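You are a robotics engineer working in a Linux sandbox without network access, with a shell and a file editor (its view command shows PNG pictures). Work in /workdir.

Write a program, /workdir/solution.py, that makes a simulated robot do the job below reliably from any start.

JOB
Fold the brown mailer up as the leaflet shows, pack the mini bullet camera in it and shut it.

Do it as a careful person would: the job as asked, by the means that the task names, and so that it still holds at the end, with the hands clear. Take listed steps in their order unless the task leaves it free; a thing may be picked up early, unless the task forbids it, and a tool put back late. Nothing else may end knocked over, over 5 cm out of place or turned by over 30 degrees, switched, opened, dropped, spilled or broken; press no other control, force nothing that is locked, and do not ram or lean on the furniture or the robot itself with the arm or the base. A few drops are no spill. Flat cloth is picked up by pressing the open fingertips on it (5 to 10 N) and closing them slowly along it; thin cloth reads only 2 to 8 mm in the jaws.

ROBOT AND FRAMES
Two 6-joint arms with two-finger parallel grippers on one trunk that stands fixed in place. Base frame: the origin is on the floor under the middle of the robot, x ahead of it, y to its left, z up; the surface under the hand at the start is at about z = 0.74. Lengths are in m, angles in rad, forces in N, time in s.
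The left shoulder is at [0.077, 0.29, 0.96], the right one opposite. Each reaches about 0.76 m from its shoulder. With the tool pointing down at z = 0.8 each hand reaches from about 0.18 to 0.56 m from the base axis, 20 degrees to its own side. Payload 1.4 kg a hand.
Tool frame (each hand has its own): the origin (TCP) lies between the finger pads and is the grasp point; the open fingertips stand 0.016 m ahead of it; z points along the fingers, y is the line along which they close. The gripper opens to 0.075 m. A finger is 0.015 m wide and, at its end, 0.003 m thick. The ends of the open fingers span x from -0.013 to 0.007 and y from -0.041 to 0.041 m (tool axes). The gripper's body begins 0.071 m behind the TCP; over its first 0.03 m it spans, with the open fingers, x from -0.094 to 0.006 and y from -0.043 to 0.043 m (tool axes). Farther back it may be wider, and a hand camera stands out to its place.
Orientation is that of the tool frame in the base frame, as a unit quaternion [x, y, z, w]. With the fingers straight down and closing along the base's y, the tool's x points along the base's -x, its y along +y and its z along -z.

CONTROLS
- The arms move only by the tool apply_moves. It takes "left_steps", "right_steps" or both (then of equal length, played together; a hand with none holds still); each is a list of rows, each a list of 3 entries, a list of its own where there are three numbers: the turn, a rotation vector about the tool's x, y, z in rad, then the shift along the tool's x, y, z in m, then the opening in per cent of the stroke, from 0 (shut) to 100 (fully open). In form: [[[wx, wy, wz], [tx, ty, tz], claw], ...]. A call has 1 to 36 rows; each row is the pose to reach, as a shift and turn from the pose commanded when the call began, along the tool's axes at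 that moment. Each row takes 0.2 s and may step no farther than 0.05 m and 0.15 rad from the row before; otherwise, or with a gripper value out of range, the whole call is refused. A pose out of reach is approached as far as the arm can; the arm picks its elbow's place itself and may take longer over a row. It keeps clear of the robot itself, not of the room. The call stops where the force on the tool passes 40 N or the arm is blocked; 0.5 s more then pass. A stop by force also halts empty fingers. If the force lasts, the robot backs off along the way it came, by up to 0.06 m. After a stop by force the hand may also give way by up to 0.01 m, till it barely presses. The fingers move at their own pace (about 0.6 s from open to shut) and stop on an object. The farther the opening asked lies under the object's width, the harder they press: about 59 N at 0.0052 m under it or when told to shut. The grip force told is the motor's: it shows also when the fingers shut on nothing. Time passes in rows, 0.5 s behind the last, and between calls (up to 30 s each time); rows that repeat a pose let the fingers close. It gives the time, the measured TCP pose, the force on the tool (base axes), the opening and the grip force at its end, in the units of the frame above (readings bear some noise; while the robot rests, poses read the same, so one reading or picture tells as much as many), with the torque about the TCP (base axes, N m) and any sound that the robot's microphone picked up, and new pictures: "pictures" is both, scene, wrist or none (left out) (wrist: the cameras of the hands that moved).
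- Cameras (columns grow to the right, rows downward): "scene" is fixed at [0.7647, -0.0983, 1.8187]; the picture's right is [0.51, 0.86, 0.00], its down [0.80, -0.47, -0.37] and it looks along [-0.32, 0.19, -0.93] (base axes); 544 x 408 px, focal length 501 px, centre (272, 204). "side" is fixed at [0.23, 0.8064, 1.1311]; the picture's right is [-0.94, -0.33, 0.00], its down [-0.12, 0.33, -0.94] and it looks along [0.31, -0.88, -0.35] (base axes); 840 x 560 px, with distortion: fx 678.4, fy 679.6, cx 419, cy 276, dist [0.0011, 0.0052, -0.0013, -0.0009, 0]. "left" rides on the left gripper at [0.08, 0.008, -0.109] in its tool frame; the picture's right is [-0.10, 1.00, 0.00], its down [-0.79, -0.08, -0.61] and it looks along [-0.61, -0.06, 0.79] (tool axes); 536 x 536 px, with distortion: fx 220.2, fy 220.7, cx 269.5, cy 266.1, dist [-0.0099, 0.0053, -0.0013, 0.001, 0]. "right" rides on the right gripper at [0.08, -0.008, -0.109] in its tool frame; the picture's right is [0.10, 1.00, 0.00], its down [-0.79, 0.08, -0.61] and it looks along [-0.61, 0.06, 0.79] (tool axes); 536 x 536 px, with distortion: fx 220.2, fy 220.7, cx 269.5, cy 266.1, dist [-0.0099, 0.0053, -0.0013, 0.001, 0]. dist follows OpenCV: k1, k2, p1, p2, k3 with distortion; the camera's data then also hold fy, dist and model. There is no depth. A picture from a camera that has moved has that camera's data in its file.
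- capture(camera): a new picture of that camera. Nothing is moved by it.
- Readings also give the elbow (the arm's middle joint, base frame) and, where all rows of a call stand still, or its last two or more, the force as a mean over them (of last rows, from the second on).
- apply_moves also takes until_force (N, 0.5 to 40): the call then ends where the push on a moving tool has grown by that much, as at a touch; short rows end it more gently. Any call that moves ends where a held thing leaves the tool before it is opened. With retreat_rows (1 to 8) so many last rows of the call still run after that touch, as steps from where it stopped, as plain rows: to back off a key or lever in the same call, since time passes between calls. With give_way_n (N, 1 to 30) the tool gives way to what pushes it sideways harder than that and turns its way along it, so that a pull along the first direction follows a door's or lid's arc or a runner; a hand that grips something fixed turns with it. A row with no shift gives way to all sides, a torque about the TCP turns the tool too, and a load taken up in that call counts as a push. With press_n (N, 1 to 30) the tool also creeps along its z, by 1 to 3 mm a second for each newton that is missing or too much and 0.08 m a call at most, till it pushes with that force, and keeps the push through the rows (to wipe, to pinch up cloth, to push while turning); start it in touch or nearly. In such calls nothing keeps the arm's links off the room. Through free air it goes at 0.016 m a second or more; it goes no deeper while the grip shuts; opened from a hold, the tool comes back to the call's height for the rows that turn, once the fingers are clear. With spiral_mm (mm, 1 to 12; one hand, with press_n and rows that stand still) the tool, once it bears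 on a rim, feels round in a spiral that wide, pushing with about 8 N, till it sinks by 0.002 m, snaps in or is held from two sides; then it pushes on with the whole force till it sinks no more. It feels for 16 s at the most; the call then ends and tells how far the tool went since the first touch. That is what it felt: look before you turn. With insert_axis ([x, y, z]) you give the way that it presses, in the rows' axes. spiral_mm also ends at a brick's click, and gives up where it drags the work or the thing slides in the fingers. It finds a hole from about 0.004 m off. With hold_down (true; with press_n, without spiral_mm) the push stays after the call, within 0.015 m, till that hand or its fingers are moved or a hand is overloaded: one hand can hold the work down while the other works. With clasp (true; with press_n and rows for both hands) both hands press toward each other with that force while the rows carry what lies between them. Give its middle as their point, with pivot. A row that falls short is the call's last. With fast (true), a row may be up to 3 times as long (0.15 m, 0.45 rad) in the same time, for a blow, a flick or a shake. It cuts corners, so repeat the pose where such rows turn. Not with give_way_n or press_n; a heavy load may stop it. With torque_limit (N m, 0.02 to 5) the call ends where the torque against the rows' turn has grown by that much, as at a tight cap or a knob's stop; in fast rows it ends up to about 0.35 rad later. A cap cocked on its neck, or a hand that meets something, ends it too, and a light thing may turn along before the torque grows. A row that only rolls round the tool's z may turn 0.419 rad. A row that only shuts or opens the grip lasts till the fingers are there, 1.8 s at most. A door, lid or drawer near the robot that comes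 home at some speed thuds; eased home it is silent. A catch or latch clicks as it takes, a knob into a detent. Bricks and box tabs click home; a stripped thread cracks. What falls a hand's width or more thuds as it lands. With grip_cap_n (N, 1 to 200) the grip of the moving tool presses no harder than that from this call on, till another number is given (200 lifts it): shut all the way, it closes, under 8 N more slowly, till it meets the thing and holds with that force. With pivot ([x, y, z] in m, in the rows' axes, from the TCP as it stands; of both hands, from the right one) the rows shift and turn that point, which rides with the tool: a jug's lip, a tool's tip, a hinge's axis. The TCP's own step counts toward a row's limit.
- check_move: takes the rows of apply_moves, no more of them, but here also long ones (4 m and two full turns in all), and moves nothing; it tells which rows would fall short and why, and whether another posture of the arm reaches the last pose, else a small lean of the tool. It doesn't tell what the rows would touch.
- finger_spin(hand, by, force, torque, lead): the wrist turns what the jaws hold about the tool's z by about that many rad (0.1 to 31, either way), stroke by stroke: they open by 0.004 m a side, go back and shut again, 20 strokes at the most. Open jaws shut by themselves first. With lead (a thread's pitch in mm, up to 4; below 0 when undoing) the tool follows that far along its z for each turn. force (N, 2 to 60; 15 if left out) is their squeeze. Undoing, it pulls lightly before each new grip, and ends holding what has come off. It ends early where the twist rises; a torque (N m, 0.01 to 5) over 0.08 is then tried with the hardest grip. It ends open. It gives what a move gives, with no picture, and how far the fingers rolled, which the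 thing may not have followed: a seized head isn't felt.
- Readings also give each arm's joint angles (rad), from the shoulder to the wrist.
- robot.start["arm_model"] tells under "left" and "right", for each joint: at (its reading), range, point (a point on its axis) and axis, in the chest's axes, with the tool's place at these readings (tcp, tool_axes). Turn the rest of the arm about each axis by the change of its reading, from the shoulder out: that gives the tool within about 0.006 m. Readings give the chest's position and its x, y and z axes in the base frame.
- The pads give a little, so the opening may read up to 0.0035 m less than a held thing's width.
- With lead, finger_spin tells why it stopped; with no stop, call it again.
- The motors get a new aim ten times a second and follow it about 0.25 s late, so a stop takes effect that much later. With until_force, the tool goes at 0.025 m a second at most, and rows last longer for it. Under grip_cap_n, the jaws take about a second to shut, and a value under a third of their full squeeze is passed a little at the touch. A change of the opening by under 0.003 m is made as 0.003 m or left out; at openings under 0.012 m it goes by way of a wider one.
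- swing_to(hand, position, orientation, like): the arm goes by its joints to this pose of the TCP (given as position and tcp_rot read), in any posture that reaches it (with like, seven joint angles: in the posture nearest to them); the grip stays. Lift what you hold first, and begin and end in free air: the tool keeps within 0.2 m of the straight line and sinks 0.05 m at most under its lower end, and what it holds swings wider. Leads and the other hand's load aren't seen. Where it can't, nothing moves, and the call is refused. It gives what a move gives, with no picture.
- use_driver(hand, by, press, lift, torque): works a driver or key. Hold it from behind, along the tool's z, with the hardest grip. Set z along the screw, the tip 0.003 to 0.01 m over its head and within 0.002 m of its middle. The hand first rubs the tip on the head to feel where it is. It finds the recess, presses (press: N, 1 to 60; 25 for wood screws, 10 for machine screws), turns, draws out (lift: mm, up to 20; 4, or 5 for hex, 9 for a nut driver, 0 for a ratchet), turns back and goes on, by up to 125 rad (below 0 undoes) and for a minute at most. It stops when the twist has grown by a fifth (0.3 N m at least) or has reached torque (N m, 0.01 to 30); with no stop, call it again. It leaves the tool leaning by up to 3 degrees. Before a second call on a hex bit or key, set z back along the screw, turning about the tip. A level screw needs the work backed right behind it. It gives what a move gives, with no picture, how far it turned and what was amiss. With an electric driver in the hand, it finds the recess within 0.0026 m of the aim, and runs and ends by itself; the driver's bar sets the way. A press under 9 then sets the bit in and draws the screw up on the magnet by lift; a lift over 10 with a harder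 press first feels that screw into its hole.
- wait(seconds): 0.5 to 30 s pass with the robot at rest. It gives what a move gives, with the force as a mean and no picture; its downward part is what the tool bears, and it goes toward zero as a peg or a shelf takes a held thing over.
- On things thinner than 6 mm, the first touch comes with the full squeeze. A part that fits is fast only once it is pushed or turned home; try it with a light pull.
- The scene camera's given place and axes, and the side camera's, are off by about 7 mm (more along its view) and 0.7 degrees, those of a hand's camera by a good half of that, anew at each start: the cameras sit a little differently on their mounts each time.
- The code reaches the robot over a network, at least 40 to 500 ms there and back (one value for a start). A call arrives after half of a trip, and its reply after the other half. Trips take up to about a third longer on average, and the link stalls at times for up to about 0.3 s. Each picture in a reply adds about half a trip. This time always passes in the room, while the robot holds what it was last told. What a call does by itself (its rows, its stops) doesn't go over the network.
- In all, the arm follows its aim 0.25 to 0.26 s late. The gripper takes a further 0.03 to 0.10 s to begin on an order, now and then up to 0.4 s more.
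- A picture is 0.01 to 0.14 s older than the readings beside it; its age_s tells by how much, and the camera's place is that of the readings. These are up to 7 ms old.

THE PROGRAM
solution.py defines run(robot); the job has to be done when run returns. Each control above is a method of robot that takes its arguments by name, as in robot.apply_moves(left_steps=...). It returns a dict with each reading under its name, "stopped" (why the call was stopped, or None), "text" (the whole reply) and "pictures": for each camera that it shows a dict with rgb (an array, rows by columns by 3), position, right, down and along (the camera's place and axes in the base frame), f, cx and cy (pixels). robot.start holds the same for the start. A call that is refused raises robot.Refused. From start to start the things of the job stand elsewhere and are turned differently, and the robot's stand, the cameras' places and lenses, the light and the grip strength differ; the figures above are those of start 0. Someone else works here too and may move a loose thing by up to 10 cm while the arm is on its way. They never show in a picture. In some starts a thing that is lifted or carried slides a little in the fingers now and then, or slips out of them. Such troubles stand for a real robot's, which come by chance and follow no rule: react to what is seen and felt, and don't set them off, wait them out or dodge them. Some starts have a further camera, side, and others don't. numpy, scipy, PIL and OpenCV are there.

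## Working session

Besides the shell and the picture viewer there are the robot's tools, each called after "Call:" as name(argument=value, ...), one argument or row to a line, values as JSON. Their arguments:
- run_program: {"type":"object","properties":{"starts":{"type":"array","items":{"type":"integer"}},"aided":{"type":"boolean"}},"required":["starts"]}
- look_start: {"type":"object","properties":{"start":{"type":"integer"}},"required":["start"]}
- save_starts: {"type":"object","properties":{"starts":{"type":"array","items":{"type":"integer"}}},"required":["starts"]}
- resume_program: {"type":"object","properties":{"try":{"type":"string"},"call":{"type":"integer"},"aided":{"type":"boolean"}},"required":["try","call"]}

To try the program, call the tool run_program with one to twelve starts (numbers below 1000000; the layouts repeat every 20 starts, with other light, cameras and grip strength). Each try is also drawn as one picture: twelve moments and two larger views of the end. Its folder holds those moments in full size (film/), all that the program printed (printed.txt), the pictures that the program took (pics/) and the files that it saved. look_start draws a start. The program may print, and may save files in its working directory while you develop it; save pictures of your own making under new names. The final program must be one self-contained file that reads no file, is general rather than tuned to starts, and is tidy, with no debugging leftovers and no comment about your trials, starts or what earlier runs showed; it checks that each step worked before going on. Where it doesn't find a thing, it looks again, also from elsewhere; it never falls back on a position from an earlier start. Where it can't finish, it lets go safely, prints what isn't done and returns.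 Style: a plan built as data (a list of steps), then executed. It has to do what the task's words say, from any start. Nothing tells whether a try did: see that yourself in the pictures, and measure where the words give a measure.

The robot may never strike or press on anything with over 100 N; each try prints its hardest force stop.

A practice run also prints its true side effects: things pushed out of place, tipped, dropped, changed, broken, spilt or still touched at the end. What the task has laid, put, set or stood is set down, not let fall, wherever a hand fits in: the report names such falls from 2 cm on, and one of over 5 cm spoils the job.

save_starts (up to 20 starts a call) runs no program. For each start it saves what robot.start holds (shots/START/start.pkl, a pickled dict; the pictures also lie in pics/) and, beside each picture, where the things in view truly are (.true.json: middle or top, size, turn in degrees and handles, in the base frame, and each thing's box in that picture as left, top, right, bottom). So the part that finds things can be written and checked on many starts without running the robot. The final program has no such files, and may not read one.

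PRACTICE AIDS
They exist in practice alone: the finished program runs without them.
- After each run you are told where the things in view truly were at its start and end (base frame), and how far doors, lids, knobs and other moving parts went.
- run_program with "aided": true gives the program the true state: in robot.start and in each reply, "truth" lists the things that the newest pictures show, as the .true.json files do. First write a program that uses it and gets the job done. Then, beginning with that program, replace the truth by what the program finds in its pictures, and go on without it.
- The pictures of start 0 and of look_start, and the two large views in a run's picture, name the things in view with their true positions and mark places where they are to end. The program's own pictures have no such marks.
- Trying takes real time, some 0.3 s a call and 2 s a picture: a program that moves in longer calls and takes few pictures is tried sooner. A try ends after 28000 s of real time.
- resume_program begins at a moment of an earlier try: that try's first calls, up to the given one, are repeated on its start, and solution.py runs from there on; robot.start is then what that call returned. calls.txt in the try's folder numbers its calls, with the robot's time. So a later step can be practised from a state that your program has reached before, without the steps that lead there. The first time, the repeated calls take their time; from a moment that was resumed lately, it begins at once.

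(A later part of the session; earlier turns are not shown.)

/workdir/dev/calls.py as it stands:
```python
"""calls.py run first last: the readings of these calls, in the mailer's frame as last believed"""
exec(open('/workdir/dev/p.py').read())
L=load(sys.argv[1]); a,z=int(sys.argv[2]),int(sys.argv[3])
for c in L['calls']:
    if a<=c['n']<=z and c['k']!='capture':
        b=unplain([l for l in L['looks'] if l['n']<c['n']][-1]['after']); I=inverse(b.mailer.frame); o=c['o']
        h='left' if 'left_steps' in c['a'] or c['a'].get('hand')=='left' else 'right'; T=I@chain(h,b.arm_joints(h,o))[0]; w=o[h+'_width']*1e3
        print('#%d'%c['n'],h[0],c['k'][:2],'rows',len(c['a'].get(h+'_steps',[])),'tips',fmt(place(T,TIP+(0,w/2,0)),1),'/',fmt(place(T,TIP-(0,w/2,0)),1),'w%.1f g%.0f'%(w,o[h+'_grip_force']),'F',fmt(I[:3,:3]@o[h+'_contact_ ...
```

```bash
cd /workdir && cat src/b_sight.py; cat dev/show.py
```

```text
# ---------------------------------------------------------------- seeing

CREASES = list(PANELS)[1:]
WIDE = [name for name in CREASES if PANELS[name].length > 10]       # the panels whose angle can be seen
ITEM = np.array([42.0, 92.0, 42.0])     # the bullet camera, lying along its y
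BROWNER = 0.29          # log(red / blue) of the card over that of the table
FINGER_END = np.array([5.0, 2.2, 15.0])     # what a hand's camera sees of a shut fingertip
UNKNOWNS = {'mailer': (100, 100, 30), **dict.fromkeys(CREASES, (0.5,)),
            **{f'{side} joints': (1, 1, 2, 3, 2, 2) for side in SIDES},
            **dict.fromkeys(SIDES, (2.5, 2.5, 5.5, 0.3, 0.3, 0.3)), **dict.fromkeys(('scene', 'side'), (5, 5, 11, 0.5, 0.5, 0.5))}
SLOTS = {name: slice(end - len(doubts), end) for (name, doubts), end in zip(UNKNOWNS.items(), np.cumsum([*map(len, UNKNOWNS.values())]))}


def lineage(name):
    return [name] + lineage(PANELS[name].parent) if name else []


def unit(vectors):
    return vectors / np.linalg.norm(vectors, axis=-1, keepdims=True)


class Slabs:
    """The panels as convex solids on the flat blank, with points along their edges."""

    def __init__(self, spacing=6.0):
        planes, edges = [], []
        up = np.array([0.0, 0.0, 1.0])
        for number, panel in enumerate(PANELS.values()):
            corners = np.c_[panel.outline, np.zeros(len(panel.outline))]
            own = [(*up, -CARD), (*-up, 0)]
            for first, last in zip(corners, np.roll(corners, -1, axis=0)):
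                along, count = unit(last - first), round(np.linalg.norm(last - first) / spacing)
                outward = np.cross(along, up)
                outward *= np.sign(outward @ (first - corners.mean(axis=0)))
                own.append((*outward, -outward @ first))
                for part, (height, face) in product((np.arange(count) + 0.5) / max(count, 1), ((CARD, up), (0, -up))):
                    point = first + part * (last - first) + height * up
                    if point[0] > -111 or abs(point[1]) > 13:       # not in the thumb notch
                        edges.append((number, point, along, outward, face))
            planes.append(own + own[:1] * (10 - len(own)))
        self.planes = np.array(planes)
        self.panel, self.points, self.along, self.outward, self.face = map(np.array, zip(*edges))

    def first_hit(self, frames, eye, points):
        """Where the rays from the eye through these points first meet card, in parts of the way to each point."""
        planes = (self.planes @ np.linalg.inv(frames)).astype(np.float32)
        height = (planes @ np.r_[eye, 1]).astype(np.float32)[..., None]
        slope = planes[..., :3] @ (points - eye).T.astype(np.float32) + 1e-9
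        crossing = -height / slope
        enter, leave = np.where(slope < 0, crossing, 0).max(axis=1), np.where(slope > 0, crossing, np.inf).min(axis=1)
        return np.where(enter < leave, enter, np.inf).min(axis=0)


SLABS = Slabs()
MOVED_BY = np.array([[name not in CREASES or name in lineage(panel) for name, doubts in UNKNOWNS.items() for _ in doubts] for panel in PANELS])


class Belief:
    """What is known of the mailer, the joints' offsets and the cameras' seats, with its covariance."""

    def __init__(self, values=None, covariance=None):
        doubts = np.concatenate(list(UNKNOWNS.values()))
        self.values = np.zeros(len(doubts)) if values is None else values.copy()
        self.covariance = np.diag(doubts ** 2) if covariance is None else covariance.copy()

    def __getitem__(self, name):
        return self.values[SLOTS[name]]

    def changed(self, name, value):
        other = Belief(self.values, self.covariance)
        other.values[SLOTS[name]] = value
        return other

    def loosen(self, name, doubt):
        self.covariance[SLOTS[name], SLOTS[name]] += np.eye(len(self[name])) * np.square(doubt)

    def bending(self, bent):
        """The belief after these creases were bent to about these angles, and the others shaken."""
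        other = Belief(self.values, self.covariance)
        for name in CREASES:
            other[name][:] = bent.get(name, self[name])
            other.loosen(name, 15 if name in bent and name in WIDE else 1.5)
        return other

    def doubt(self, name):
        return np.sqrt(np.diag(self.covariance)[SLOTS[name]])

    @property
    def mailer(self):
        x, y, yaw = self['mailer']
        return Mailer(shift(x, y, TABLE_Z) @ turn(z=yaw), {'floor': 0.0, **{name: self[name][0] for name in CREASES}})

    def arm_joints(self, side, reading):
        return backward(side, read_tool(reading, side)) + np.radians(self[f'{side} joints'])


def spin(point, axis):
    """The twist of one degree about a line."""
    return np.radians(np.r_[axis, np.cross(point, axis)])


@dataclass
class Edges:
    """Points on the edges that a camera should see."""
    panel: np.ndarray
    points: np.ndarray
    pixels: np.ndarray
    normals: np.ndarray     # in the picture, away from the panel
    outer: np.ndarray       # True where no card lies behind


class View:
    def __init__(self, name, reading):
        picture = reading['pictures'][name]
        self.name, self.reading = name, reading
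        self.focal = np.array([picture['f'], picture.get('fy', picture['f'])])
        self.centre = np.array([picture['cx'], picture['cy']])
        self.said = rigid(np.multiply(picture['position'], 1000), np.c_[picture['right'], picture['down'], picture['along']])
        matrix = np.vstack([np.c_[np.diag(self.focal), self.centre], (0, 0, 1)])
        rgb = cv2.undistort(picture['rgb'], matrix, np.array(picture.get('dist', np.zeros(5)), float))
        rgb = cv2.GaussianBlur(rgb.astype(np.float32), (0, 0), 0.7) + 8
        self.light = np.log(rgb.mean(axis=2))
        self.brown = np.log(rgb[..., 0] / rgb[..., 2])
        self.light -= np.percentile(self.light, 85)
        self.brown = (self.brown - np.percentile(self.brown[self.light > -0.25], 15)) / BROWNER
        dark = (self.light < -0.65) & (cv2.blur(self.brown, (3, 3)) < 0.35)
        self.blind = cv2.dilate(cv2.morphologyEx(dark.astype(np.uint8), cv2.MORPH_OPEN, np.ones((4, 4))), np.ones((7, 7))).astype(np.float32)
        self.blind[:4] = self.blind[-4:] = self.blind[:, :4] = self.blind[:, -4:] = 1

    def frame(self, belief):
        seat = self.said @ shift(*belief[self.name][:3]) @ turn(*belief[self.name][3:])
        if self.name not in SIDES:
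            return seat
        return chain(self.name, belief.arm_joints(self.name, self.reading))[0] @ inverse(read_tool(self.reading, self.name)) @ seat

    def project(self, frame, points):
        own = place(inverse(frame), points)
        return own[..., :2] / np.maximum(own[..., 2:], 1) * self.focal + self.centre

    @staticmethod
    def sample(layer, pixels, outside=0.0):
        flat = pixels.reshape(len(pixels), -1, 2).astype(np.float32)
        return cv2.remap(layer, flat, None, cv2.INTER_LINEAR, borderValue=outside).reshape(pixels.shape[:-1])

    def behind_arms(self, belief, eye, points):
        hands = {side: Aim(chain(side, belief.arm_joints(side, self.reading))[0], self.reading[f'{side}_width'] * 1000) for side in SIDES}
        arms = np.vstack([balls(side, hand, True) for side, hand in hands.items() if side != self.name])
        toward, rays = arms[:, :3] - eye, unit(points - eye)
        depth = rays @ toward.T
        near = (toward ** 2).sum(axis=1) - depth ** 2 < arms[:, 3] ** 2
        return np.any(near & (depth > 0) & (depth < np.linalg.norm(points - eye, axis=1)[:, None]), axis=1)

    def edges(self, belief):
        frame, mailer = self.frame(belief), belief.mailer
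        eye, frames = frame[:3, 3], np.array([mailer.carried(name) for name in PANELS])
        axes = frames[SLABS.panel, :3, :3]
        points, along, outward, face = (np.einsum('nij,nj->ni', axes, part) for part in (SLABS.points, SLABS.along, SLABS.outward, SLABS.face))
        points += frames[SLABS.panel, :3, 3]
        sight, pixels = unit(points - eye), self.project(frame, points)
        rim = ((outward * sight).sum(axis=1) * (face * sight).sum(axis=1) < 0) & (self.sample(self.blind, pixels, 1) < 0.5)
        rim &= (np.abs((along * sight).sum(axis=1)) < 0.95) & ~self.behind_arms(belief, eye, points)
        panel, points, pixels, along, sight, away = (part[rim] for part in (SLABS.panel, points, pixels, along, sight, outward + face))
        across = unit(np.cross(along, sight))
        across *= np.sign((across * away).sum(axis=1))[:, None]
        beyond = (SLABS.first_hit(frames, eye, points + 2.5 * across) - 1) * np.linalg.norm(points - eye, axis=1)
        normals = unit(self.project(frame, points + along) - pixels)[:, ::-1] * (1, -1)
        normals *= np.sign((normals * (self.project(frame, points + across) - pixels)).sum(axis=1))[:, None]
        return Edges(*(part[beyond > 9] for part in (panel, points, pixels, normals, np.isinf(beyond))))

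    def contrasts(self, edges, reach):
        """How much the picture looks like each edge (0 to 1), every half pixel across it."""
        steps = np.arange(-2 * reach - 3, 2 * reach + 4) / 2
        tangents = edges.normals[:, ::-1] * (1, -1)
        grid = edges.pixels[:, None, None] + steps[:, None, None] * edges.normals[:, None, None] + np.array([[-1.5], [0], [1.5]]) * tangents[:, None, None]
        brown, light, blind = (self.sample(layer, grid).mean(axis=2) for layer in (self.brown, self.light, self.blind))
        strength = np.where(edges.outer[:, None], (brown[:, :-6] - brown[:, 6:]) / 0.5, np.abs(light[:, :-6] - light[:, 6:]) / 0.16)
        return steps[3:-3], np.tanh(np.maximum(strength, 0)) * (blind[:, 3:-3] < 0.5)

    def twists(self, belief):
        """How each unknown moves the card as seen from this camera."""
        mailer, frame = belief.mailer, self.frame(belief)
        twists = np.zeros((len(belief.values), 6))
        twists[SLOTS['mailer']] = [(0, 0, 0, 1, 0, 0), (0, 0, 0, 0, 1, 0), spin(mailer.frame[:3, 3], (0, 0, 1))]
        for name in CREASES:
            crease = mailer.crease(name)
            twists[SLOTS[name]] = spin(crease[:3, 3], -crease[:3, 1])
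        twists[SLOTS[self.name]] = [(0, 0, 0, *-axis) for axis in frame[:3, :3].T] + [spin(frame[:3, 3], -axis) for axis in frame[:3, :3].T]
        if self.name in SIDES:
            _, points, axes = chain(self.name, belief.arm_joints(self.name, self.reading))
            twists[SLOTS[f'{self.name} joints']] = [spin(point, -axis) for point, axis in zip(points, axes)]
        return twists

    def slopes(self, belief, points, normals):
        """How far points move along their normals in the picture, for each unknown; and the pixels to a mm there."""
        frame = self.frame(belief)
        own = place(inverse(frame), points)
        scaled = normals * self.focal / own[:, 2:]
        gradient = np.c_[scaled, -(scaled * own[:, :2]).sum(axis=1) / own[:, 2]] @ frame[:3, :3].T
        return np.c_[np.cross(points, gradient), gradient] @ self.twists(belief).T, self.focal[0] / own[:, 2]

    def matches(self, belief, reach):
        """The edges that are found near where they should be: slopes and misses in units of their noise, and weights."""
        edges = self.edges(belief)
        if not len(edges.points):
            return np.zeros((0, len(belief.values))), np.zeros(0), np.zeros(0)
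        slopes, scale = self.slopes(belief, edges.points, edges.normals)
        width = 1.5 + reach * scale[:, None]
        steps, contrast = self.contrasts(edges, int(min(width.max(), 50)) + 1)
        peaks = np.pad((contrast[:, 1:-1] >= contrast[:, :-2]) & (contrast[:, 1:-1] > contrast[:, 2:]), ((0, 0), (1, 1)))
        merit = contrast * peaks * np.maximum(1 - (steps / width) ** 2, 0)
        best, rows = merit.argmax(axis=1), np.arange(len(merit))
        found = merit[rows, best] > 0.3
        noise = np.hypot(0.5, scale * np.hypot(0.6, reach / 5))
        weights = np.where(edges.outer, 0.25, 0.1) * np.minimum(scale * 2, 1) * contrast[rows, best]
        return (slopes * MOVED_BY[edges.panel] / noise[:, None])[found], (steps[best] / noise)[found], weights[found]

    def marks(self, belief, slack=1.5):
        """For each edge point that should show, how well it does (-0.5 to 0.5)."""
        edges = self.edges(belief)
        if not len(edges.points):
            return edges, np.zeros(0)
        width = 1 + slack * self.focal[0] / place(inverse(self.frame(belief)), edges.points)[:, 2:]
        steps, contrast = self.contrasts(edges, int(min(width.max(), 20)) + 1)
        return edges, (contrast * (np.abs(steps) <= width)).max(axis=1) - 0.5


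def refine(prior, belief, views, reaches=(10, 6, 4, 2.5, 2.5)):
    """Fits the belief to the pictures, looking for each edge within so many mm, round by round."""
    known = np.linalg.inv(prior.covariance)
    for reach in reaches:
        slopes, misses, weights = (np.concatenate(part) for part in zip(*(view.matches(belief, reach) for view in views)))
        step = np.zeros(len(known))
        for _ in range(6):
            weighted = slopes.T * (weights / (1 + ((misses - slopes @ step) / 1.5) ** 2))
            information = known + weighted @ slopes
            step = np.linalg.solve(information, weighted @ misses + known @ (prior.values - belief.values))
        belief = Belief(belief.values + step, np.linalg.inv(information))
    return belief


def agreement(belief, views, slack=1.5):
    """The sum of all marks, and the part of the outline that shows where it should."""
    seen = [view.marks(belief, slack) for view in views]
    outline = np.concatenate([marks[edges.outer] for edges, marks in seen])
    return sum(marks.sum() for _, marks in seen), (outline > 0).sum() / (len(outline) + 10)


def scan(belief, views, name, expected, doubt):
    """Tries a crease at every angle that it may have."""
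    def merit(angle):
        return agreement(belief.changed(name, angle), views, 3)[0] - 2 * np.log1p(((angle - expected) / doubt) ** 2)

    return belief.changed(name, max([belief[name][0], *np.arange(-45 if 'front ear' in name else -12, 112, 6.0)], key=merit))


def search(belief, views, span, turning):
    """Tries the mailer all over the table, within `span` of where it was, for brown inside its outline and none outside."""
    mailer = belief.mailer
    frames = np.array([mailer.carried(name) for name in PANELS])
    grid = np.array([*product(np.arange(-150, 310, 20.0), np.arange(-250, 251, 20.0), [CARD / 2])])
    inside = np.vstack([place(frame, grid[np.all(grid @ planes[:, :3].T + planes[:, 3] < 0, axis=1)]) for frame, planes in zip(frames, SLABS.planes)])
    ground = place(mailer.frame, grid)
    ground = ground[np.linalg.norm(ground[:, None, :2] - inside[:, :2], axis=2).min(axis=1) < 55]
    steps = np.arange(-span, span + 1, max(span / 16, 5))
    shifts, yaws = np.array([*product(steps, steps, [0])]), np.arange(-turning, turning + 1, 5)
    merit = np.zeros((len(yaws), len(shifts)))
    for view in views:
        frame = view.frame(belief)
        outside = ground[np.isinf(SLABS.first_hit(frames, frame[:3, 3], ground))]
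        points, signs = np.vstack([inside, outside]), np.r_[np.ones(len(inside)), -np.ones(len(outside))]
        card = cv2.GaussianBlur(np.clip(view.brown - 0.55, -0.4, 0.4) * (1 - view.blind), (0, 0), 1.5)
        for row, yaw in zip(merit, yaws):
            turned = place(mailer.frame @ turn(z=yaw) @ inverse(mailer.frame), points)
            row += view.sample(card, view.project(frame, turned + shifts[:, None])) @ signs
    yaw, best = np.unravel_index(merit.argmax(), merit.shape)
    return belief.changed('mailer', belief['mailer'] + (*shifts[best, :2], yaws[yaw]))


def seat_camera(belief, view):
    """Learns how a hand's camera sits from where it sees the open fingertips."""
    tool = chain(view.name, belief.arm_joints(view.name, view.reading))[0]
    tips = place(tool, [(FINGER_END + (0, view.reading[f'{view.name}_width'] * 500, 0)) * (1, s, 1) for s in (-1, 1)])
    misses, zoom, half = [], 4, 18
    for pixel in view.project(view.frame(belief), tips):
        patch = np.exp(view.sample(view.light, pixel - half + np.mgrid[:2 * half * zoom, :2 * half * zoom].T / zoom))
        dark, bright = np.percentile(patch, (6, 60))
        count, blobs = cv2.connectedComponents((patch < (dark + bright) / 2).astype(np.uint8))
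        rows, columns = np.nonzero(blobs == 1 + np.bincount(blobs[-1], minlength=max(count, 2))[1:].argmax())
        if bright < 1.6 * dark or not len(rows) or rows.min() < zoom:
            raise Trouble(f'the {view.name} fingertips do not stand out')
        end = rows < rows.min() + 2 * zoom
        misses += [columns[end].mean() / zoom - half, rows[end].mean() / zoom - half]
    slopes = np.zeros((4, len(belief.values)))
    slopes[:, SLOTS[view.name]] = view.slopes(belief, np.repeat(tips, 2, axis=0), np.tile(np.eye(2), (2, 1)))[0][:, SLOTS[view.name]]
    gain = belief.covariance @ slopes.T @ np.linalg.inv(slopes @ belief.covariance @ slopes.T + 0.5 ** 2 * np.eye(4))
    return Belief(belief.values + gain @ misses, belief.covariance - gain @ slopes @ belief.covariance)


def spot_item(belief, view, middle, span):
    """The likeliest frame for the bullet camera within `span` of a place, and how clearly it stands out (about 1 in full light).

    Its white top is less brown than what lies beside it, all the way round.
    """
    cell, frame = 3, view.frame(belief)
    steps = np.arange(-span - 66, span + 67, cell)
    grid = np.stack([*np.meshgrid(steps, steps), np.zeros((len(steps),) * 2)], axis=-1)
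    layer = np.clip(view.brown, np.interp(cv2.blur(view.light, (5, 5)), (-1.3, -0.8), (0.1, -0.6)), 0.7).astype(np.float32)
    best = (-1.0, None)
    for yaw in range(0, 180, 4):
        points = place(shift(*middle, TABLE_Z + ITEM[2] - 4) @ turn(z=yaw), grid)
        brown = view.sample(layer, view.project(frame, points))

        def patches(size, centres):
            return np.array([np.roll(cv2.blur(brown, size), (-y // cell, -x // cell), (0, 1)) for x, y in centres])

        inside = np.vstack([patches((3, 13), product((-12, 12), (-21, 21))), patches((9, 3), [(0, -39), (0, 39)])])
        outside = np.vstack([patches((3, 13), product((-24, 24), (-21, 21))), patches((9, 3), [(0, -54), (0, 54)])])
        marks = (outside - inside) / (np.abs(outside - inside) + 0.12)
        merit = (marks.mean(axis=0) + marks.min(axis=0) - inside.mean(axis=0)) / 2 - inside.std(axis=0)
        merit[(np.linalg.norm(grid, axis=2) > span) | (points[..., 0] > 640)] = -1
        peak = np.unravel_index(merit.argmax(), merit.shape)
        if merit[peak] > best[0] and not view.behind_arms(belief, frame[:3, 3], points[peak][None])[0]:
            best = merit[peak], shift(*points[peak][:2], TABLE_Z) @ turn(z=yaw)
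    return best[::-1]


def fit(prior, start, views, bent, reaches):
    """Refines a belief; creases that were bent, or whose edges do not show, are tried at other angles too."""
    belief = refine(prior, start, views, reaches)
    seen = [view.marks(belief) for view in views]
    panels, marks = np.concatenate([edges.panel for edges, _ in seen]), np.concatenate([marks for _, marks in seen])
    odd = sum((lineage(name) for number, name in enumerate(PANELS) if marks[panels == number].sum() < -2), [])
    prior = Belief(prior.values, prior.covariance)
    for name in WIDE:
        if name in odd and name not in bent:
            prior.loosen(name, 8)
        if name in odd or name in bent:
            belief = scan(belief, views, name, prior[name][0], prior.doubt(name)[0])
    return refine(prior, belief, views, (5, 3.5, 2.5, 2.5))


class Eyes:
    """Keeps the belief up to date."""

    def __init__(self, arms):
        self.arms = arms
        self.belief = Belief().changed('mailer', (340, 150, 0))
        self.fixed = [name for name in ('scene', 'side') if name in arms.robot.start['pictures']]
        self.views = {}

    def take(self, names):
        self.views = {name: View(name, {**self.arms.reading, **self.arms.robot.capture(camera=name)}) for name in names}
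        return list(self.views.values())

    def find_blank(self, name, span, turning):
        """The first sight of the flat blank in a camera, which also tells how that camera is off."""
        views = self.take([name])
        prior = seat_camera(self.belief, views[0]) if name in SIDES else self.belief
        belief = refine(prior, search(prior, views, span, turning), views, (20, 12, 7, 4, 2.5, 2.5))
        if agreement(belief, views)[1] < 0.7:
            raise Trouble(f'the {name} camera does not show the blank')
        self.belief = belief

    def expect(self, name, value, doubt):
        self.belief = self.belief.changed(name, value)
        self.belief.loosen(name, doubt)

    def look(self, names, slid, outcomes):
        """Looks at the mailer, which may have slid by about so many mm; each outcome tells what angles its bent creases may have."""
        views = self.take(names)
        self.belief.loosen('mailer', (slid, slid, slid / 2))
        for side in SIDES:
            self.belief.loosen(f'{side} joints', (0.15, 0.15, 0.2, 0.4, 0.4, 0.4))

        def best(fits):
            return max(fits, key=lambda fitted: agreement(fitted[0], views)[0])

        priors = [(self.belief.bending(bent), bent) for bent in outcomes]
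        belief, prior, bent = best([(fit(prior, prior, views, bent, (6 + slid, 4 + slid / 2, 4)), prior, bent) for prior, bent in priors])
        self.belief = prior
        if agreement(belief, views)[1] < 0.82:
            prior.loosen('mailer', (100, 100, 30))
            belief, = best([(belief,)] + [(fit(prior, search(prior, views, span, turning), views, bent, (12, 7, 4)),)
                                          for span, turning in ((40, 15), (130, 35))])
        if agreement(belief, views)[1] < 0.6:
            raise Trouble('the mailer is not seen clearly')
        self.belief = belief

    def item(self, middle, span, least):
        """The bullet camera in the latest pictures, or None."""
        found = [spot_item(self.belief, view, middle, span) for view in self.views.values() if view.name != 'side']
        frame, merit = max(found, key=lambda pair: pair[1])
        return frame if merit > least else None
"""show.py run look... : the pictures of these looks with the fitted edges"""
exec(open('/workdir/dev/p.py').read())
L=load(sys.argv[1]); O=[]
for i in sys.argv[2:]:
    b=unplain(L['looks'][int(i)]['after'])
    for v in views_of(L,int(i)): im=draw(v,b,380); cv2.putText(im,'L%s %s'%(i,v.name),(3,12),0,.4,(0,255,255)); O.append(im)
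sheet(O,4)
```

```bash
cd /workdir; ls dev/*.py | tr '\n' ' '
```

```text
dev/a3.py dev/a4.py dev/a5.py dev/a_core_v1.py dev/blk.py dev/brief.py dev/build.py dev/calls.py dev/crop.py dev/d_steps_v1.py dev/devjob.py dev/dry.py dev/e1.py dev/e10.py dev/e11.py dev/e12.py dev/e13.py dev/e14.py dev/e15.py dev/e2.py dev/e3.py dev/e4.py dev/e5.py dev/e6.py dev/e7.py dev/e8.py dev/e9.py dev/ed.py dev/g1.py dev/g2.py dev/g3.py dev/geo.py dev/h.py dev/kin0.py dev/lg.py dev/lg2.py dev/lib.py dev/lib1.py dev/mc.py dev/mont.py dev/off.py dev/p.py dev/push.py dev/show.py dev/sim.py dev/st.py dev/sum.py dev/t1.py dev/truthjob.py dev/vis.py dev/x1.py dev/x10.py dev/x11.py dev/x12.py dev/x13.py dev/x14.py dev/x15.py dev/x16.py dev/x17.py dev/x18.py dev/x19.py dev/x2.py dev/x3.py dev/x4.py dev/x5.py dev/x6.py dev/x7.py dev/x8.py dev/x9.py dev/y1.py dev/y2.py dev/y3.py dev/y4.py dev/y5.py 
```

```bash
cd /workdir && python3 dev/calls.py 080s41 148 167 | cut -c1-100; grep -A8 '^S6 ' runs/080_start33/dev.txt runs/080_start44/dev.txt runs/080_start47/dev.txt | grep -E 'sslr' | cut -c1-140;  grep -E 'fw=' runs/078_start*/dev.txt | grep -E 'fw=(7|8|9)' | cut -c1-120 | head -30
```

```text
#148 l ap rows 2 tips -82.1 43.0 29.6 / -122.6 43.1 7.4 w46.2 g0 F -1 0 1 
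#149 l ap rows 2 tips -83.3 41.4 30.4 / -123.8 41.5 8.1 w46.2 g0 F 1 -1 -1 
#150 l ap rows 14 tips -36.9 41.5 56.9 / -72.6 41.0 45.2 w37.6 g2 F -6 1 2 
#151 l ap rows 11 tips -6.6 41.6 49.9 / -36.0 41.5 45.7 w29.7 g2 F -6 0 2 
#152 l ap rows 2 tips -2.5 42.0 45.6 / -29.4 41.8 42.4 w27.1 g2 F -5 -1 1 
#153 l ap rows 2 tips -2.5 41.7 45.4 / -29.4 41.7 42.2 w27.1 g1 F -4 0 2 
#154 l ap rows 2 tips -2.9 41.6 45.1 / -29.9 41.5 42.0 w27.1 g1 F -2 -1 4 
#155 l ap rows 2 tips 2.1 41.4 41.2 / -24.9 41.5 38.6 w27.1 g1 F -5 -1 3 
#156 l ap rows 2 tips 1.7 41.0 40.8 / -24.9 41.1 38.2 w26.7 g0 F 0 0 4 
#157 l ap rows 2 tips 1.4 40.8 40.5 / -25.1 40.9 37.8 w26.7 g0 F -1 0 3 
#158 l ap rows 2 tips 3.8 41.2 38.6 / -23.1 41.2 36.1 w27.1 g1 F -4 0 4 
#159 l ap rows 2 tips 4.1 41.4 37.6 / -22.9 41.5 35.0 w27.1 g0 F -1 0 7 
#160 l ap rows 2 tips 3.8 41.9 36.7 / -22.8 41.9 34.3 w26.7 g0 F -3 -1 6 
#161 l ap rows 2 tips 5.5 41.8 34.7 / -21.5 41.7 32.7 w27.1 g1 F -6 1 8 
#162 l ap rows 2 tips 5.6 41.5 34.2 / -21.4 41.5 32.0 w27.1 g1 F -3 2 11 
#163 l ap rows 2 tips 5.1 41.0 33.9 / -21.9 41.0 31.7 w27.1 g1 F -4 3 10 
#164 l ap rows 2 tips 7.0 41.7 32.3 / -20.0 41.6 30.2 w27.1 g1 F -6 3 11 
#165 l ap rows 3 tips 6.7 40.6 31.1 / -20.3 40.7 29.2 w27.1 g1 F -8 5 14 
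#166 l ap rows 2 tips 7.1 40.1 30.2 / -19.9 40.1 28.2 w27.1 g2 F -6 4 15 
#167 l ap rows 11 tips -37.1 42.5 95.7 / -70.3 42.6 90.0 w33.7 g0 F 1 1 -1 
runs/080_start33/dev.txt-  L16 #154 sslr q0.89 1s | fw=85 lfe=-9 rfe=-9 @417 26 -5 | d -3 -7 -1  
runs/080_start44/dev.txt-  L18 #171 sslr q0.89 2s | fw=86 lfe=-11 rfe=-11 @410 28 -6 | d 5 0 -0  
runs/080_start47/dev.txt-  L22 #209 sslr q0.92 1s | fw=84 lfe=-5 rfe=-5 @408 21 -6 | d -3 -4 -1 rbe-3 
runs/078_start33/dev.txt:  L18 #166 sslr q0.89 2s | fw=84 lfe=-7 rfe=-7 @415 28 -4 | d -3 -8 -1 rbe-11 
runs/078_start33/dev.txt:  L22 #195 sslr q0.90 1s | fw=74 lfe=83 @415 28 -4 | d -4 -8 -1  
runs/078_start33/dev.txt:  L28 #238 sslr q0.91 1s | fw=77 rfe=84 @416 28 -4 | d -5 -9 -1  
runs/078_start33/dev.txt:  L32 #266 sslr q0.94 1s | fw=84 @417 28 -3 | d -5 -10 -2 liw+3 
runs/078_start41/dev.txt:  L20 #187 sslr q0.85 2s | fw=83 @456 18 2 | d -10 0 1 rfe-4 
runs/078_start41/dev.txt:  L22 #211 sslr q0.86 3s | fw=86 lfe=-10 rfe=-10 @457 17 2 | d -11 1 0 rlw-5 
runs/078_start41/dev.txt:  L32 #286 sslr q0.81 7s | fw=75 lfe=84 @436 18 -2 | d -12 0 -0  
runs/078_start41/dev.txt:  L42 #356 sslr q0.86 1s | fw=86 @437 18 -2 | d -12 -1 0 lbe+3 
runs/078_start47/dev.txt:  L22 #206 sslr q0.91 2s | fw=84 lfe=-6 rfe=-6 @426 22 -5 | d -3 -5 -1 rbe-3 
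runs/078_start47/dev.txt:  L26 #234 sslr q0.83 1s | fw=71 lfe=83 @426 22 -4 | d -4 -5 -2 fw+12 lfe+4 
runs/078_start47/dev.txt:  L32 #280 sslr q0.90 1s | fw=75 rfe=84 @426 22 -5 | d -4 -6 -1 lbe+4 
runs/078_start47/dev.txt:  L36 #306 sslr q0.93 1s | fw=84 @428 22 -4 | d -5 -7 -1 lbe+4 
runs/078_start49/dev.txt:  L26 #229 sslr q0.91 2s | fw=85 lfe=-9 rfe=-9 @413 19 -4 | d 6 1 0  
runs/078_start49/dev.txt:  L30 #259 sslr q0.93 1s | fw=73 lfe=84 @414 19 -4 | d 4 1 0 lfe+3 
runs/078_start49/dev.txt:  L36 #304 sslr q0.95 1s | fw=76 rfe=85 @414 20 -4 | d 4 -1 0  
runs/078_start49/dev.txt:  L40 #330 sslr q0.94 1s | fw=85 @415 19 -3 | d 4 0 0  
```

```bash
cd /workdir && python3 dev/calls.py 080s33 132 150 | cut -c1-100; cat dev/p.py; cat dev/h.py | head -40
```

```text
#132 l ap rows 2 tips -85.3 42.9 29.0 / -125.4 42.9 7.3 w45.6 g0 F 1 -1 -2 
#133 l ap rows 2 tips -79.8 39.2 34.7 / -119.5 39.0 12.3 w45.6 g0 F -1 0 -2 
#134 l ap rows 15 tips -35.8 40.5 56.5 / -71.7 40.3 44.6 w37.8 g2 F -6 1 -1 
#135 l ap rows 11 tips -6.5 41.3 48.9 / -36.2 41.0 44.7 w30.0 g2 F -7 -1 0 
#136 l ap rows 2 tips -1.9 41.2 43.7 / -28.1 41.1 40.4 w26.4 g2 F -6 0 1 
#137 l ap rows 2 tips -2.3 41.3 44.1 / -28.2 41.2 41.0 w26.1 g2 F -3 -1 -0 
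#138 l ap rows 2 tips -3.5 40.9 44.7 / -29.5 41.0 41.5 w26.1 g0 F -1 0 0 
#139 l ap rows 2 tips -0.5 41.2 41.6 / -26.5 41.2 39.2 w26.1 g1 F -5 -2 4 
#140 l ap rows 2 tips 0.6 41.1 40.6 / -25.3 41.1 38.2 w26.1 g1 F 0 0 2 
#141 l ap rows 2 tips 0.6 41.6 40.3 / -25.4 41.6 37.8 w26.1 g0 F -1 -2 3 
#142 l ap rows 2 tips 2.9 41.7 38.2 / -23.1 41.7 35.7 w26.1 g1 F -4 -1 4 
#143 l ap rows 2 tips 3.3 41.7 37.4 / -22.7 41.8 35.2 w26.1 g1 F -5 0 5 
#144 l ap rows 2 tips 4.6 41.5 36.2 / -21.5 41.6 34.0 w26.1 g1 F -6 0 6 
#145 l ap rows 2 tips 5.1 42.0 34.8 / -20.9 41.9 32.8 w26.1 g1 F -4 0 9 
#146 l ap rows 2 tips 6.2 41.7 33.6 / -19.8 41.6 31.4 w26.1 g1 F -5 2 11 
#147 l ap rows 2 tips 7.5 41.7 32.1 / -18.5 41.7 30.2 w26.1 g2 F -6 2 11 
#148 l ap rows 2 tips 7.9 41.7 31.2 / -18.1 41.6 29.3 w26.1 g1 F -4 2 14 
#149 l ap rows 2 tips 7.6 40.8 30.6 / -18.5 40.8 28.7 w26.1 g2 F -6 4 17 
#150 l ap rows 10 tips -36.0 42.7 95.5 / -68.5 42.6 90.1 w33.0 g0 F 1 0 -2 
"""Perception dev helpers."""
exec(open('/workdir/dev/h.py').read())
import json
def truth_belief(things,b=None):
    b=b or Belief()
    for t in things:
        n=t['name'].replace('brown mailer ','')
        if n=='brown mailer': b=b.changed('mailer',[t['centre'][0]*1e3,t['centre'][1]*1e3,t['yaw']+90])
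        elif 'now' in t: b=b.changed(n,t['now'])
    return b
def draw(view,b,size=420,half=None):
    p=view.reading['pictures'][view.name]; K=np.vstack([np.c_[np.diag(view.focal),view.centre],(0,0,1)])
    im=cv2.undistort(p['rgb'],K,np.array(p.get('dist',np.zeros(5)),float))[...,::-1]; im=(255*(im/255.)**.8).astype('u1'); im[view.blind>0]=im[view.blind>0]*.6+(70,0,0)
    e,m=view.marks(b); px=view.project(view.frame(b),b.mailer.corners()); H,W=im.shape[:2]; lo=np.clip(px.min(0)-15,0,[W,H]); hi=np.clip(px.max(0)+15,0,[W,H]); c=(lo+hi)/2; z=size/max((hi-lo).max(),60)
    im=cv2.warpAffine(im,np.array([[z,0,size/2-c[0]*z],[0,z,size/2-c[1]*z]]),(size,size),flags=cv2.INTER_CUBIC)
    for q,o,k in zip((e.pixels-c)*z+size/2,e.outer,m): cv2.circle(im,tuple(np.round(q*16).astype(int)),16,((0,200,0) if o else (255,255,0)) if k>0 else ((0,0,255) if o else (255,0,255)),-1,cv2.LINE_AA,4)
    return im
def sheet(O,cols=4):
    O=O+[O[0]*0]*(-len(O)%min(cols,len(O))); cv2.imwrite('/workdir/dev/m.png',np.vstack([np.hstack(O[i:i+cols]) for i in range(0,len(O),cols)]))
def load(run):
    d=glob.glob('/workdir/runs/%s_start%s'%(*str(run).split('s'),'*')[:2])[0]
    L=pickle.load(open(d+'/log.pkl','rb')); L['dir']=d
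    caps=[c for c in L['calls'] if c['k']=='capture']; F=sorted(f for f in glob.glob(d+'/pics/*.png') if not os.path.basename(f).startswith('000_'))
    F.sort(key=lambda f:int(os.path.basename(f).split('_')[0]))
    L['file']={c['o']['shot']:f for c,f in zip(caps,F[len(F)-len(caps):])}
    return L
def views_of(L,i):
    O=[]
    for n,r in L['looks'][i]['readings'].items():
        f=L['file'][r['shot']]; assert f.endswith(n+'.png'),(f,n)
        O.append(View(n,{**r,'pictures':{n:{**r['pictures'][n],'rgb':cv2.imread(f)[...,::-1].copy()}}}))
    return O
"""Harness: loads src/*.py and the dev wrapper into one namespace."""
import os; os.environ['OMP_NUM_THREADS']=os.environ['OPENBLAS_NUM_THREADS']='1'
import sys,copy,pickle,glob,time,json,numpy as np
for _f in sorted(glob.glob('/workdir/src/*.py'))+['/workdir/dev/devjob.py']: exec(compile(open(_f).read(),_f,'exec'),globals())
LAY=[(401,100,10),(338,140,-38),(272,145,-11),(380,175,27),(336,168,12),(297,50,-5),(384,150,22),(422,157,32),(282,57,-18),(405,43,27),(301,111,16),(365,201,10),(325,133,-12),(249,291,-17),(415,76,-34),(379,108,-35),(341,141,-12),(399,140,35),(321,131,30),(349,166,5)]
def mailer_at(x,y,yaw,ang={}): return Mailer(shift(x,y,TABLE_Z)@turn(z=yaw)).folded(ang)
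def flat(w): return [g for v in w.values() for g in v]
def rank(side,make,around,n=3,**ch):
    R=[]
    for v in product(*ch.values()):
        p=flat(make(**dict(zip(ch,v)))); m,r=reach_margin(side,p),around.room(side,p); R.append((round(float(min(m/.15,r/15)),1),round(float(m),2),round(r),v))
    return sorted(R,key=lambda r:-r[0])[:n]
BOX={'front wall':88,'back wall':90,**{f'{h} {n}':90 for h in SIDES for n in('front ear','back ear','outer wall','wall top','inner wall')}}
def obst(m,other=None): return Obstacles(FURNITURE+m.blocks(),*([balls(*other,True)] if other else []))
def nearest(side,path,m,other=None,skip=()):
    R=[]
    for i,g in enumerate(path):
        B=balls(side,g)
        for n,(F,lo,hi) in zip(['table','stand']+list(PANELS),FURNITURE+m.blocks()):
            if n in skip: continue
            p=place(inverse(F),B[:,:3]); d=np.linalg.norm(p-np.clip(p,lo,hi),axis=1)-B[:,3]; R.append((round(d.min()),i,int(d.argmin()),n))
        if other:
            C=balls(*other,True); d=np.linalg.norm(B[:,None,:3]-C[:,:3],axis=2)-B[:,3:]-C[:,3]-10; R.append((round(d.min()),i,tuple(map(int,np.unravel_index(d.argmin(),d.shape))),'arm'))
    return sorted(R,key=lambda r:r[0])[0]
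```

```bash
cd /workdir && python3 dev/calls.py 080s47 509 545 | cut -c1-100; echo;  python3 dev/calls.py 080s33 412 420 | cut -c1-100; echo;  python3 dev/calls.py 080s44 473 494 | cut -c1-100; python3 dev/show.py 080s47 63 64 65
```

```text
#509 l ap rows 31 tips 90.8 170.2 99.1 / 90.8 170.2 99.1 w0.0 g45 F -6 -3 1 
#510 l sw rows 0 tips 91.7 170.8 99.6 / 91.7 170.8 99.6 w0.0 g45 F -5 -3 0 
#514 l ap rows 1 tips 85.0 169.2 94.6 / 85.0 169.2 94.6 w0.0 g45 F 5 2 -2 
#515 l ap rows 8 tips 69.0 122.5 99.0 / 69.0 122.5 99.0 w0.0 g46 F 4 1 -1 
#516 l ap rows 16 tips 91.3 62.8 105.8 / 50.0 62.5 107.5 w41.4 g0 F 4 3 -0 
#517 l ap rows 4 tips 66.4 51.2 104.8 / 55.4 51.1 106.1 w11.0 g0 F 3 1 0 
#518 l ap rows 6 tips 77.8 124.1 101.9 / 22.3 124.0 108.6 w55.9 g0 F -3 -2 0 
#523 l ap rows 5 tips 59.5 177.3 101.9 / 48.5 177.3 101.2 w11.0 g0 F 2 1 -0 
#527 l ap rows 1 tips 60.1 177.2 102.2 / 49.1 177.2 101.5 w11.0 g0 F 2 1 -1 
#528 l ap rows 8 tips 46.9 119.3 102.7 / 35.9 119.3 101.9 w11.0 g0 F 2 2 -0 
#529 l ap rows 12 tips 68.9 57.2 108.7 / 27.7 57.4 104.3 w41.4 g0 F -2 0 1 
#530 l ap rows 4 tips 52.9 54.5 104.9 / 42.0 54.4 104.2 w11.0 g1 F -1 2 2 
#531 l ap rows 6 tips 64.6 122.9 106.4 / 9.1 123.1 102.9 w55.7 g0 F -2 -1 1 
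#536 l ap rows 6 tips 57.5 178.3 101.0 / 57.5 178.3 101.0 w0.0 g45 F 3 1 -1 
#540 l ap rows 1 tips 59.4 178.9 102.0 / 57.4 178.9 101.9 w2.0 g0 F 2 0 -1 
#541 l ap rows 8 tips 41.9 122.4 102.6 / 39.9 122.4 102.5 w2.0 g0 F 1 0 -1 
#542 l ap rows 13 tips 74.8 56.8 109.7 / 33.2 56.9 105.6 w41.8 g0 F 0 1 0 
#543 l ap rows 4 tips 57.8 54.6 105.5 / 46.9 54.4 104.9 w11.0 g1 F 0 3 1 
#544 l ap rows 6 tips 69.9 126.0 103.3 / 13.4 126.0 100.8 w56.5 g0 F -1 -1 0 

#412 l ap rows 31 tips 89.1 173.0 100.6 / 89.1 173.0 100.6 w0.0 g41 F -1 -1 0 
#416 l ap rows 1 tips 86.3 172.1 97.3 / 86.3 172.1 97.3 w0.0 g42 F 2 1 -1 
#417 l ap rows 8 tips 65.3 123.3 99.9 / 65.3 123.3 99.9 w0.0 g42 F 3 0 0 
#418 l ap rows 16 tips 77.8 60.7 102.1 / 35.9 60.8 105.1 w42.0 g0 F -2 2 1 
#419 l ap rows 4 tips 58.2 53.9 101.8 / 47.4 53.8 103.0 w10.8 g0 F 1 3 -1 
#420 l ap rows 6 tips 77.1 125.4 102.6 / 21.5 125.5 107.7 w55.8 g0 F -3 -2 -0 

#473 r ap rows 27 tips 78.1 -170.7 104.3 / 78.1 -170.7 104.3 w0.0 g39 F -2 1 0 
#477 r ap rows 1 tips 78.3 -171.1 103.6 / 78.3 -171.1 103.6 w0.0 g39 F 0 -1 0 
#478 r ap rows 8 tips 62.1 -121.4 101.8 / 62.1 -121.4 101.8 w0.0 g39 F 4 -1 -2 
#479 r ap rows 16 tips 38.4 -56.8 110.5 / 80.1 -56.6 110.7 w41.8 g0 F -3 -1 1 
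#480 r ap rows 4 tips 52.0 -54.9 110.6 / 63.4 -55.1 110.1 w11.5 g1 F -2 -4 3 
#481 r ap rows 6 tips 19.2 -125.5 107.5 / 75.2 -125.6 105.0 w56.1 g0 F -3 1 1 
#486 r ap rows 6 tips 65.2 -175.9 100.7 / 65.2 -175.9 100.7 w0.0 g37 F 3 0 -1 
#490 r ap rows 1 tips 65.5 -175.3 103.5 / 65.5 -175.3 103.5 w0.0 g36 F -5 1 0 
#491 r ap rows 8 tips 51.9 -122.3 102.1 / 51.9 -122.3 102.1 w0.0 g37 F 3 -1 -1 
#492 r ap rows 13 tips 37.0 -62.1 107.6 / 78.5 -62.3 106.3 w41.5 g0 F -3 -4 1 
#493 r ap rows 4 tips 48.8 -54.5 106.4 / 60.0 -54.6 105.7 w11.2 g0 F -2 -2 2 
#494 r ap rows 6 tips 18.0 -126.0 105.8 / 73.5 -126.2 102.6 w55.6 g0 F -2 1 -0 
```

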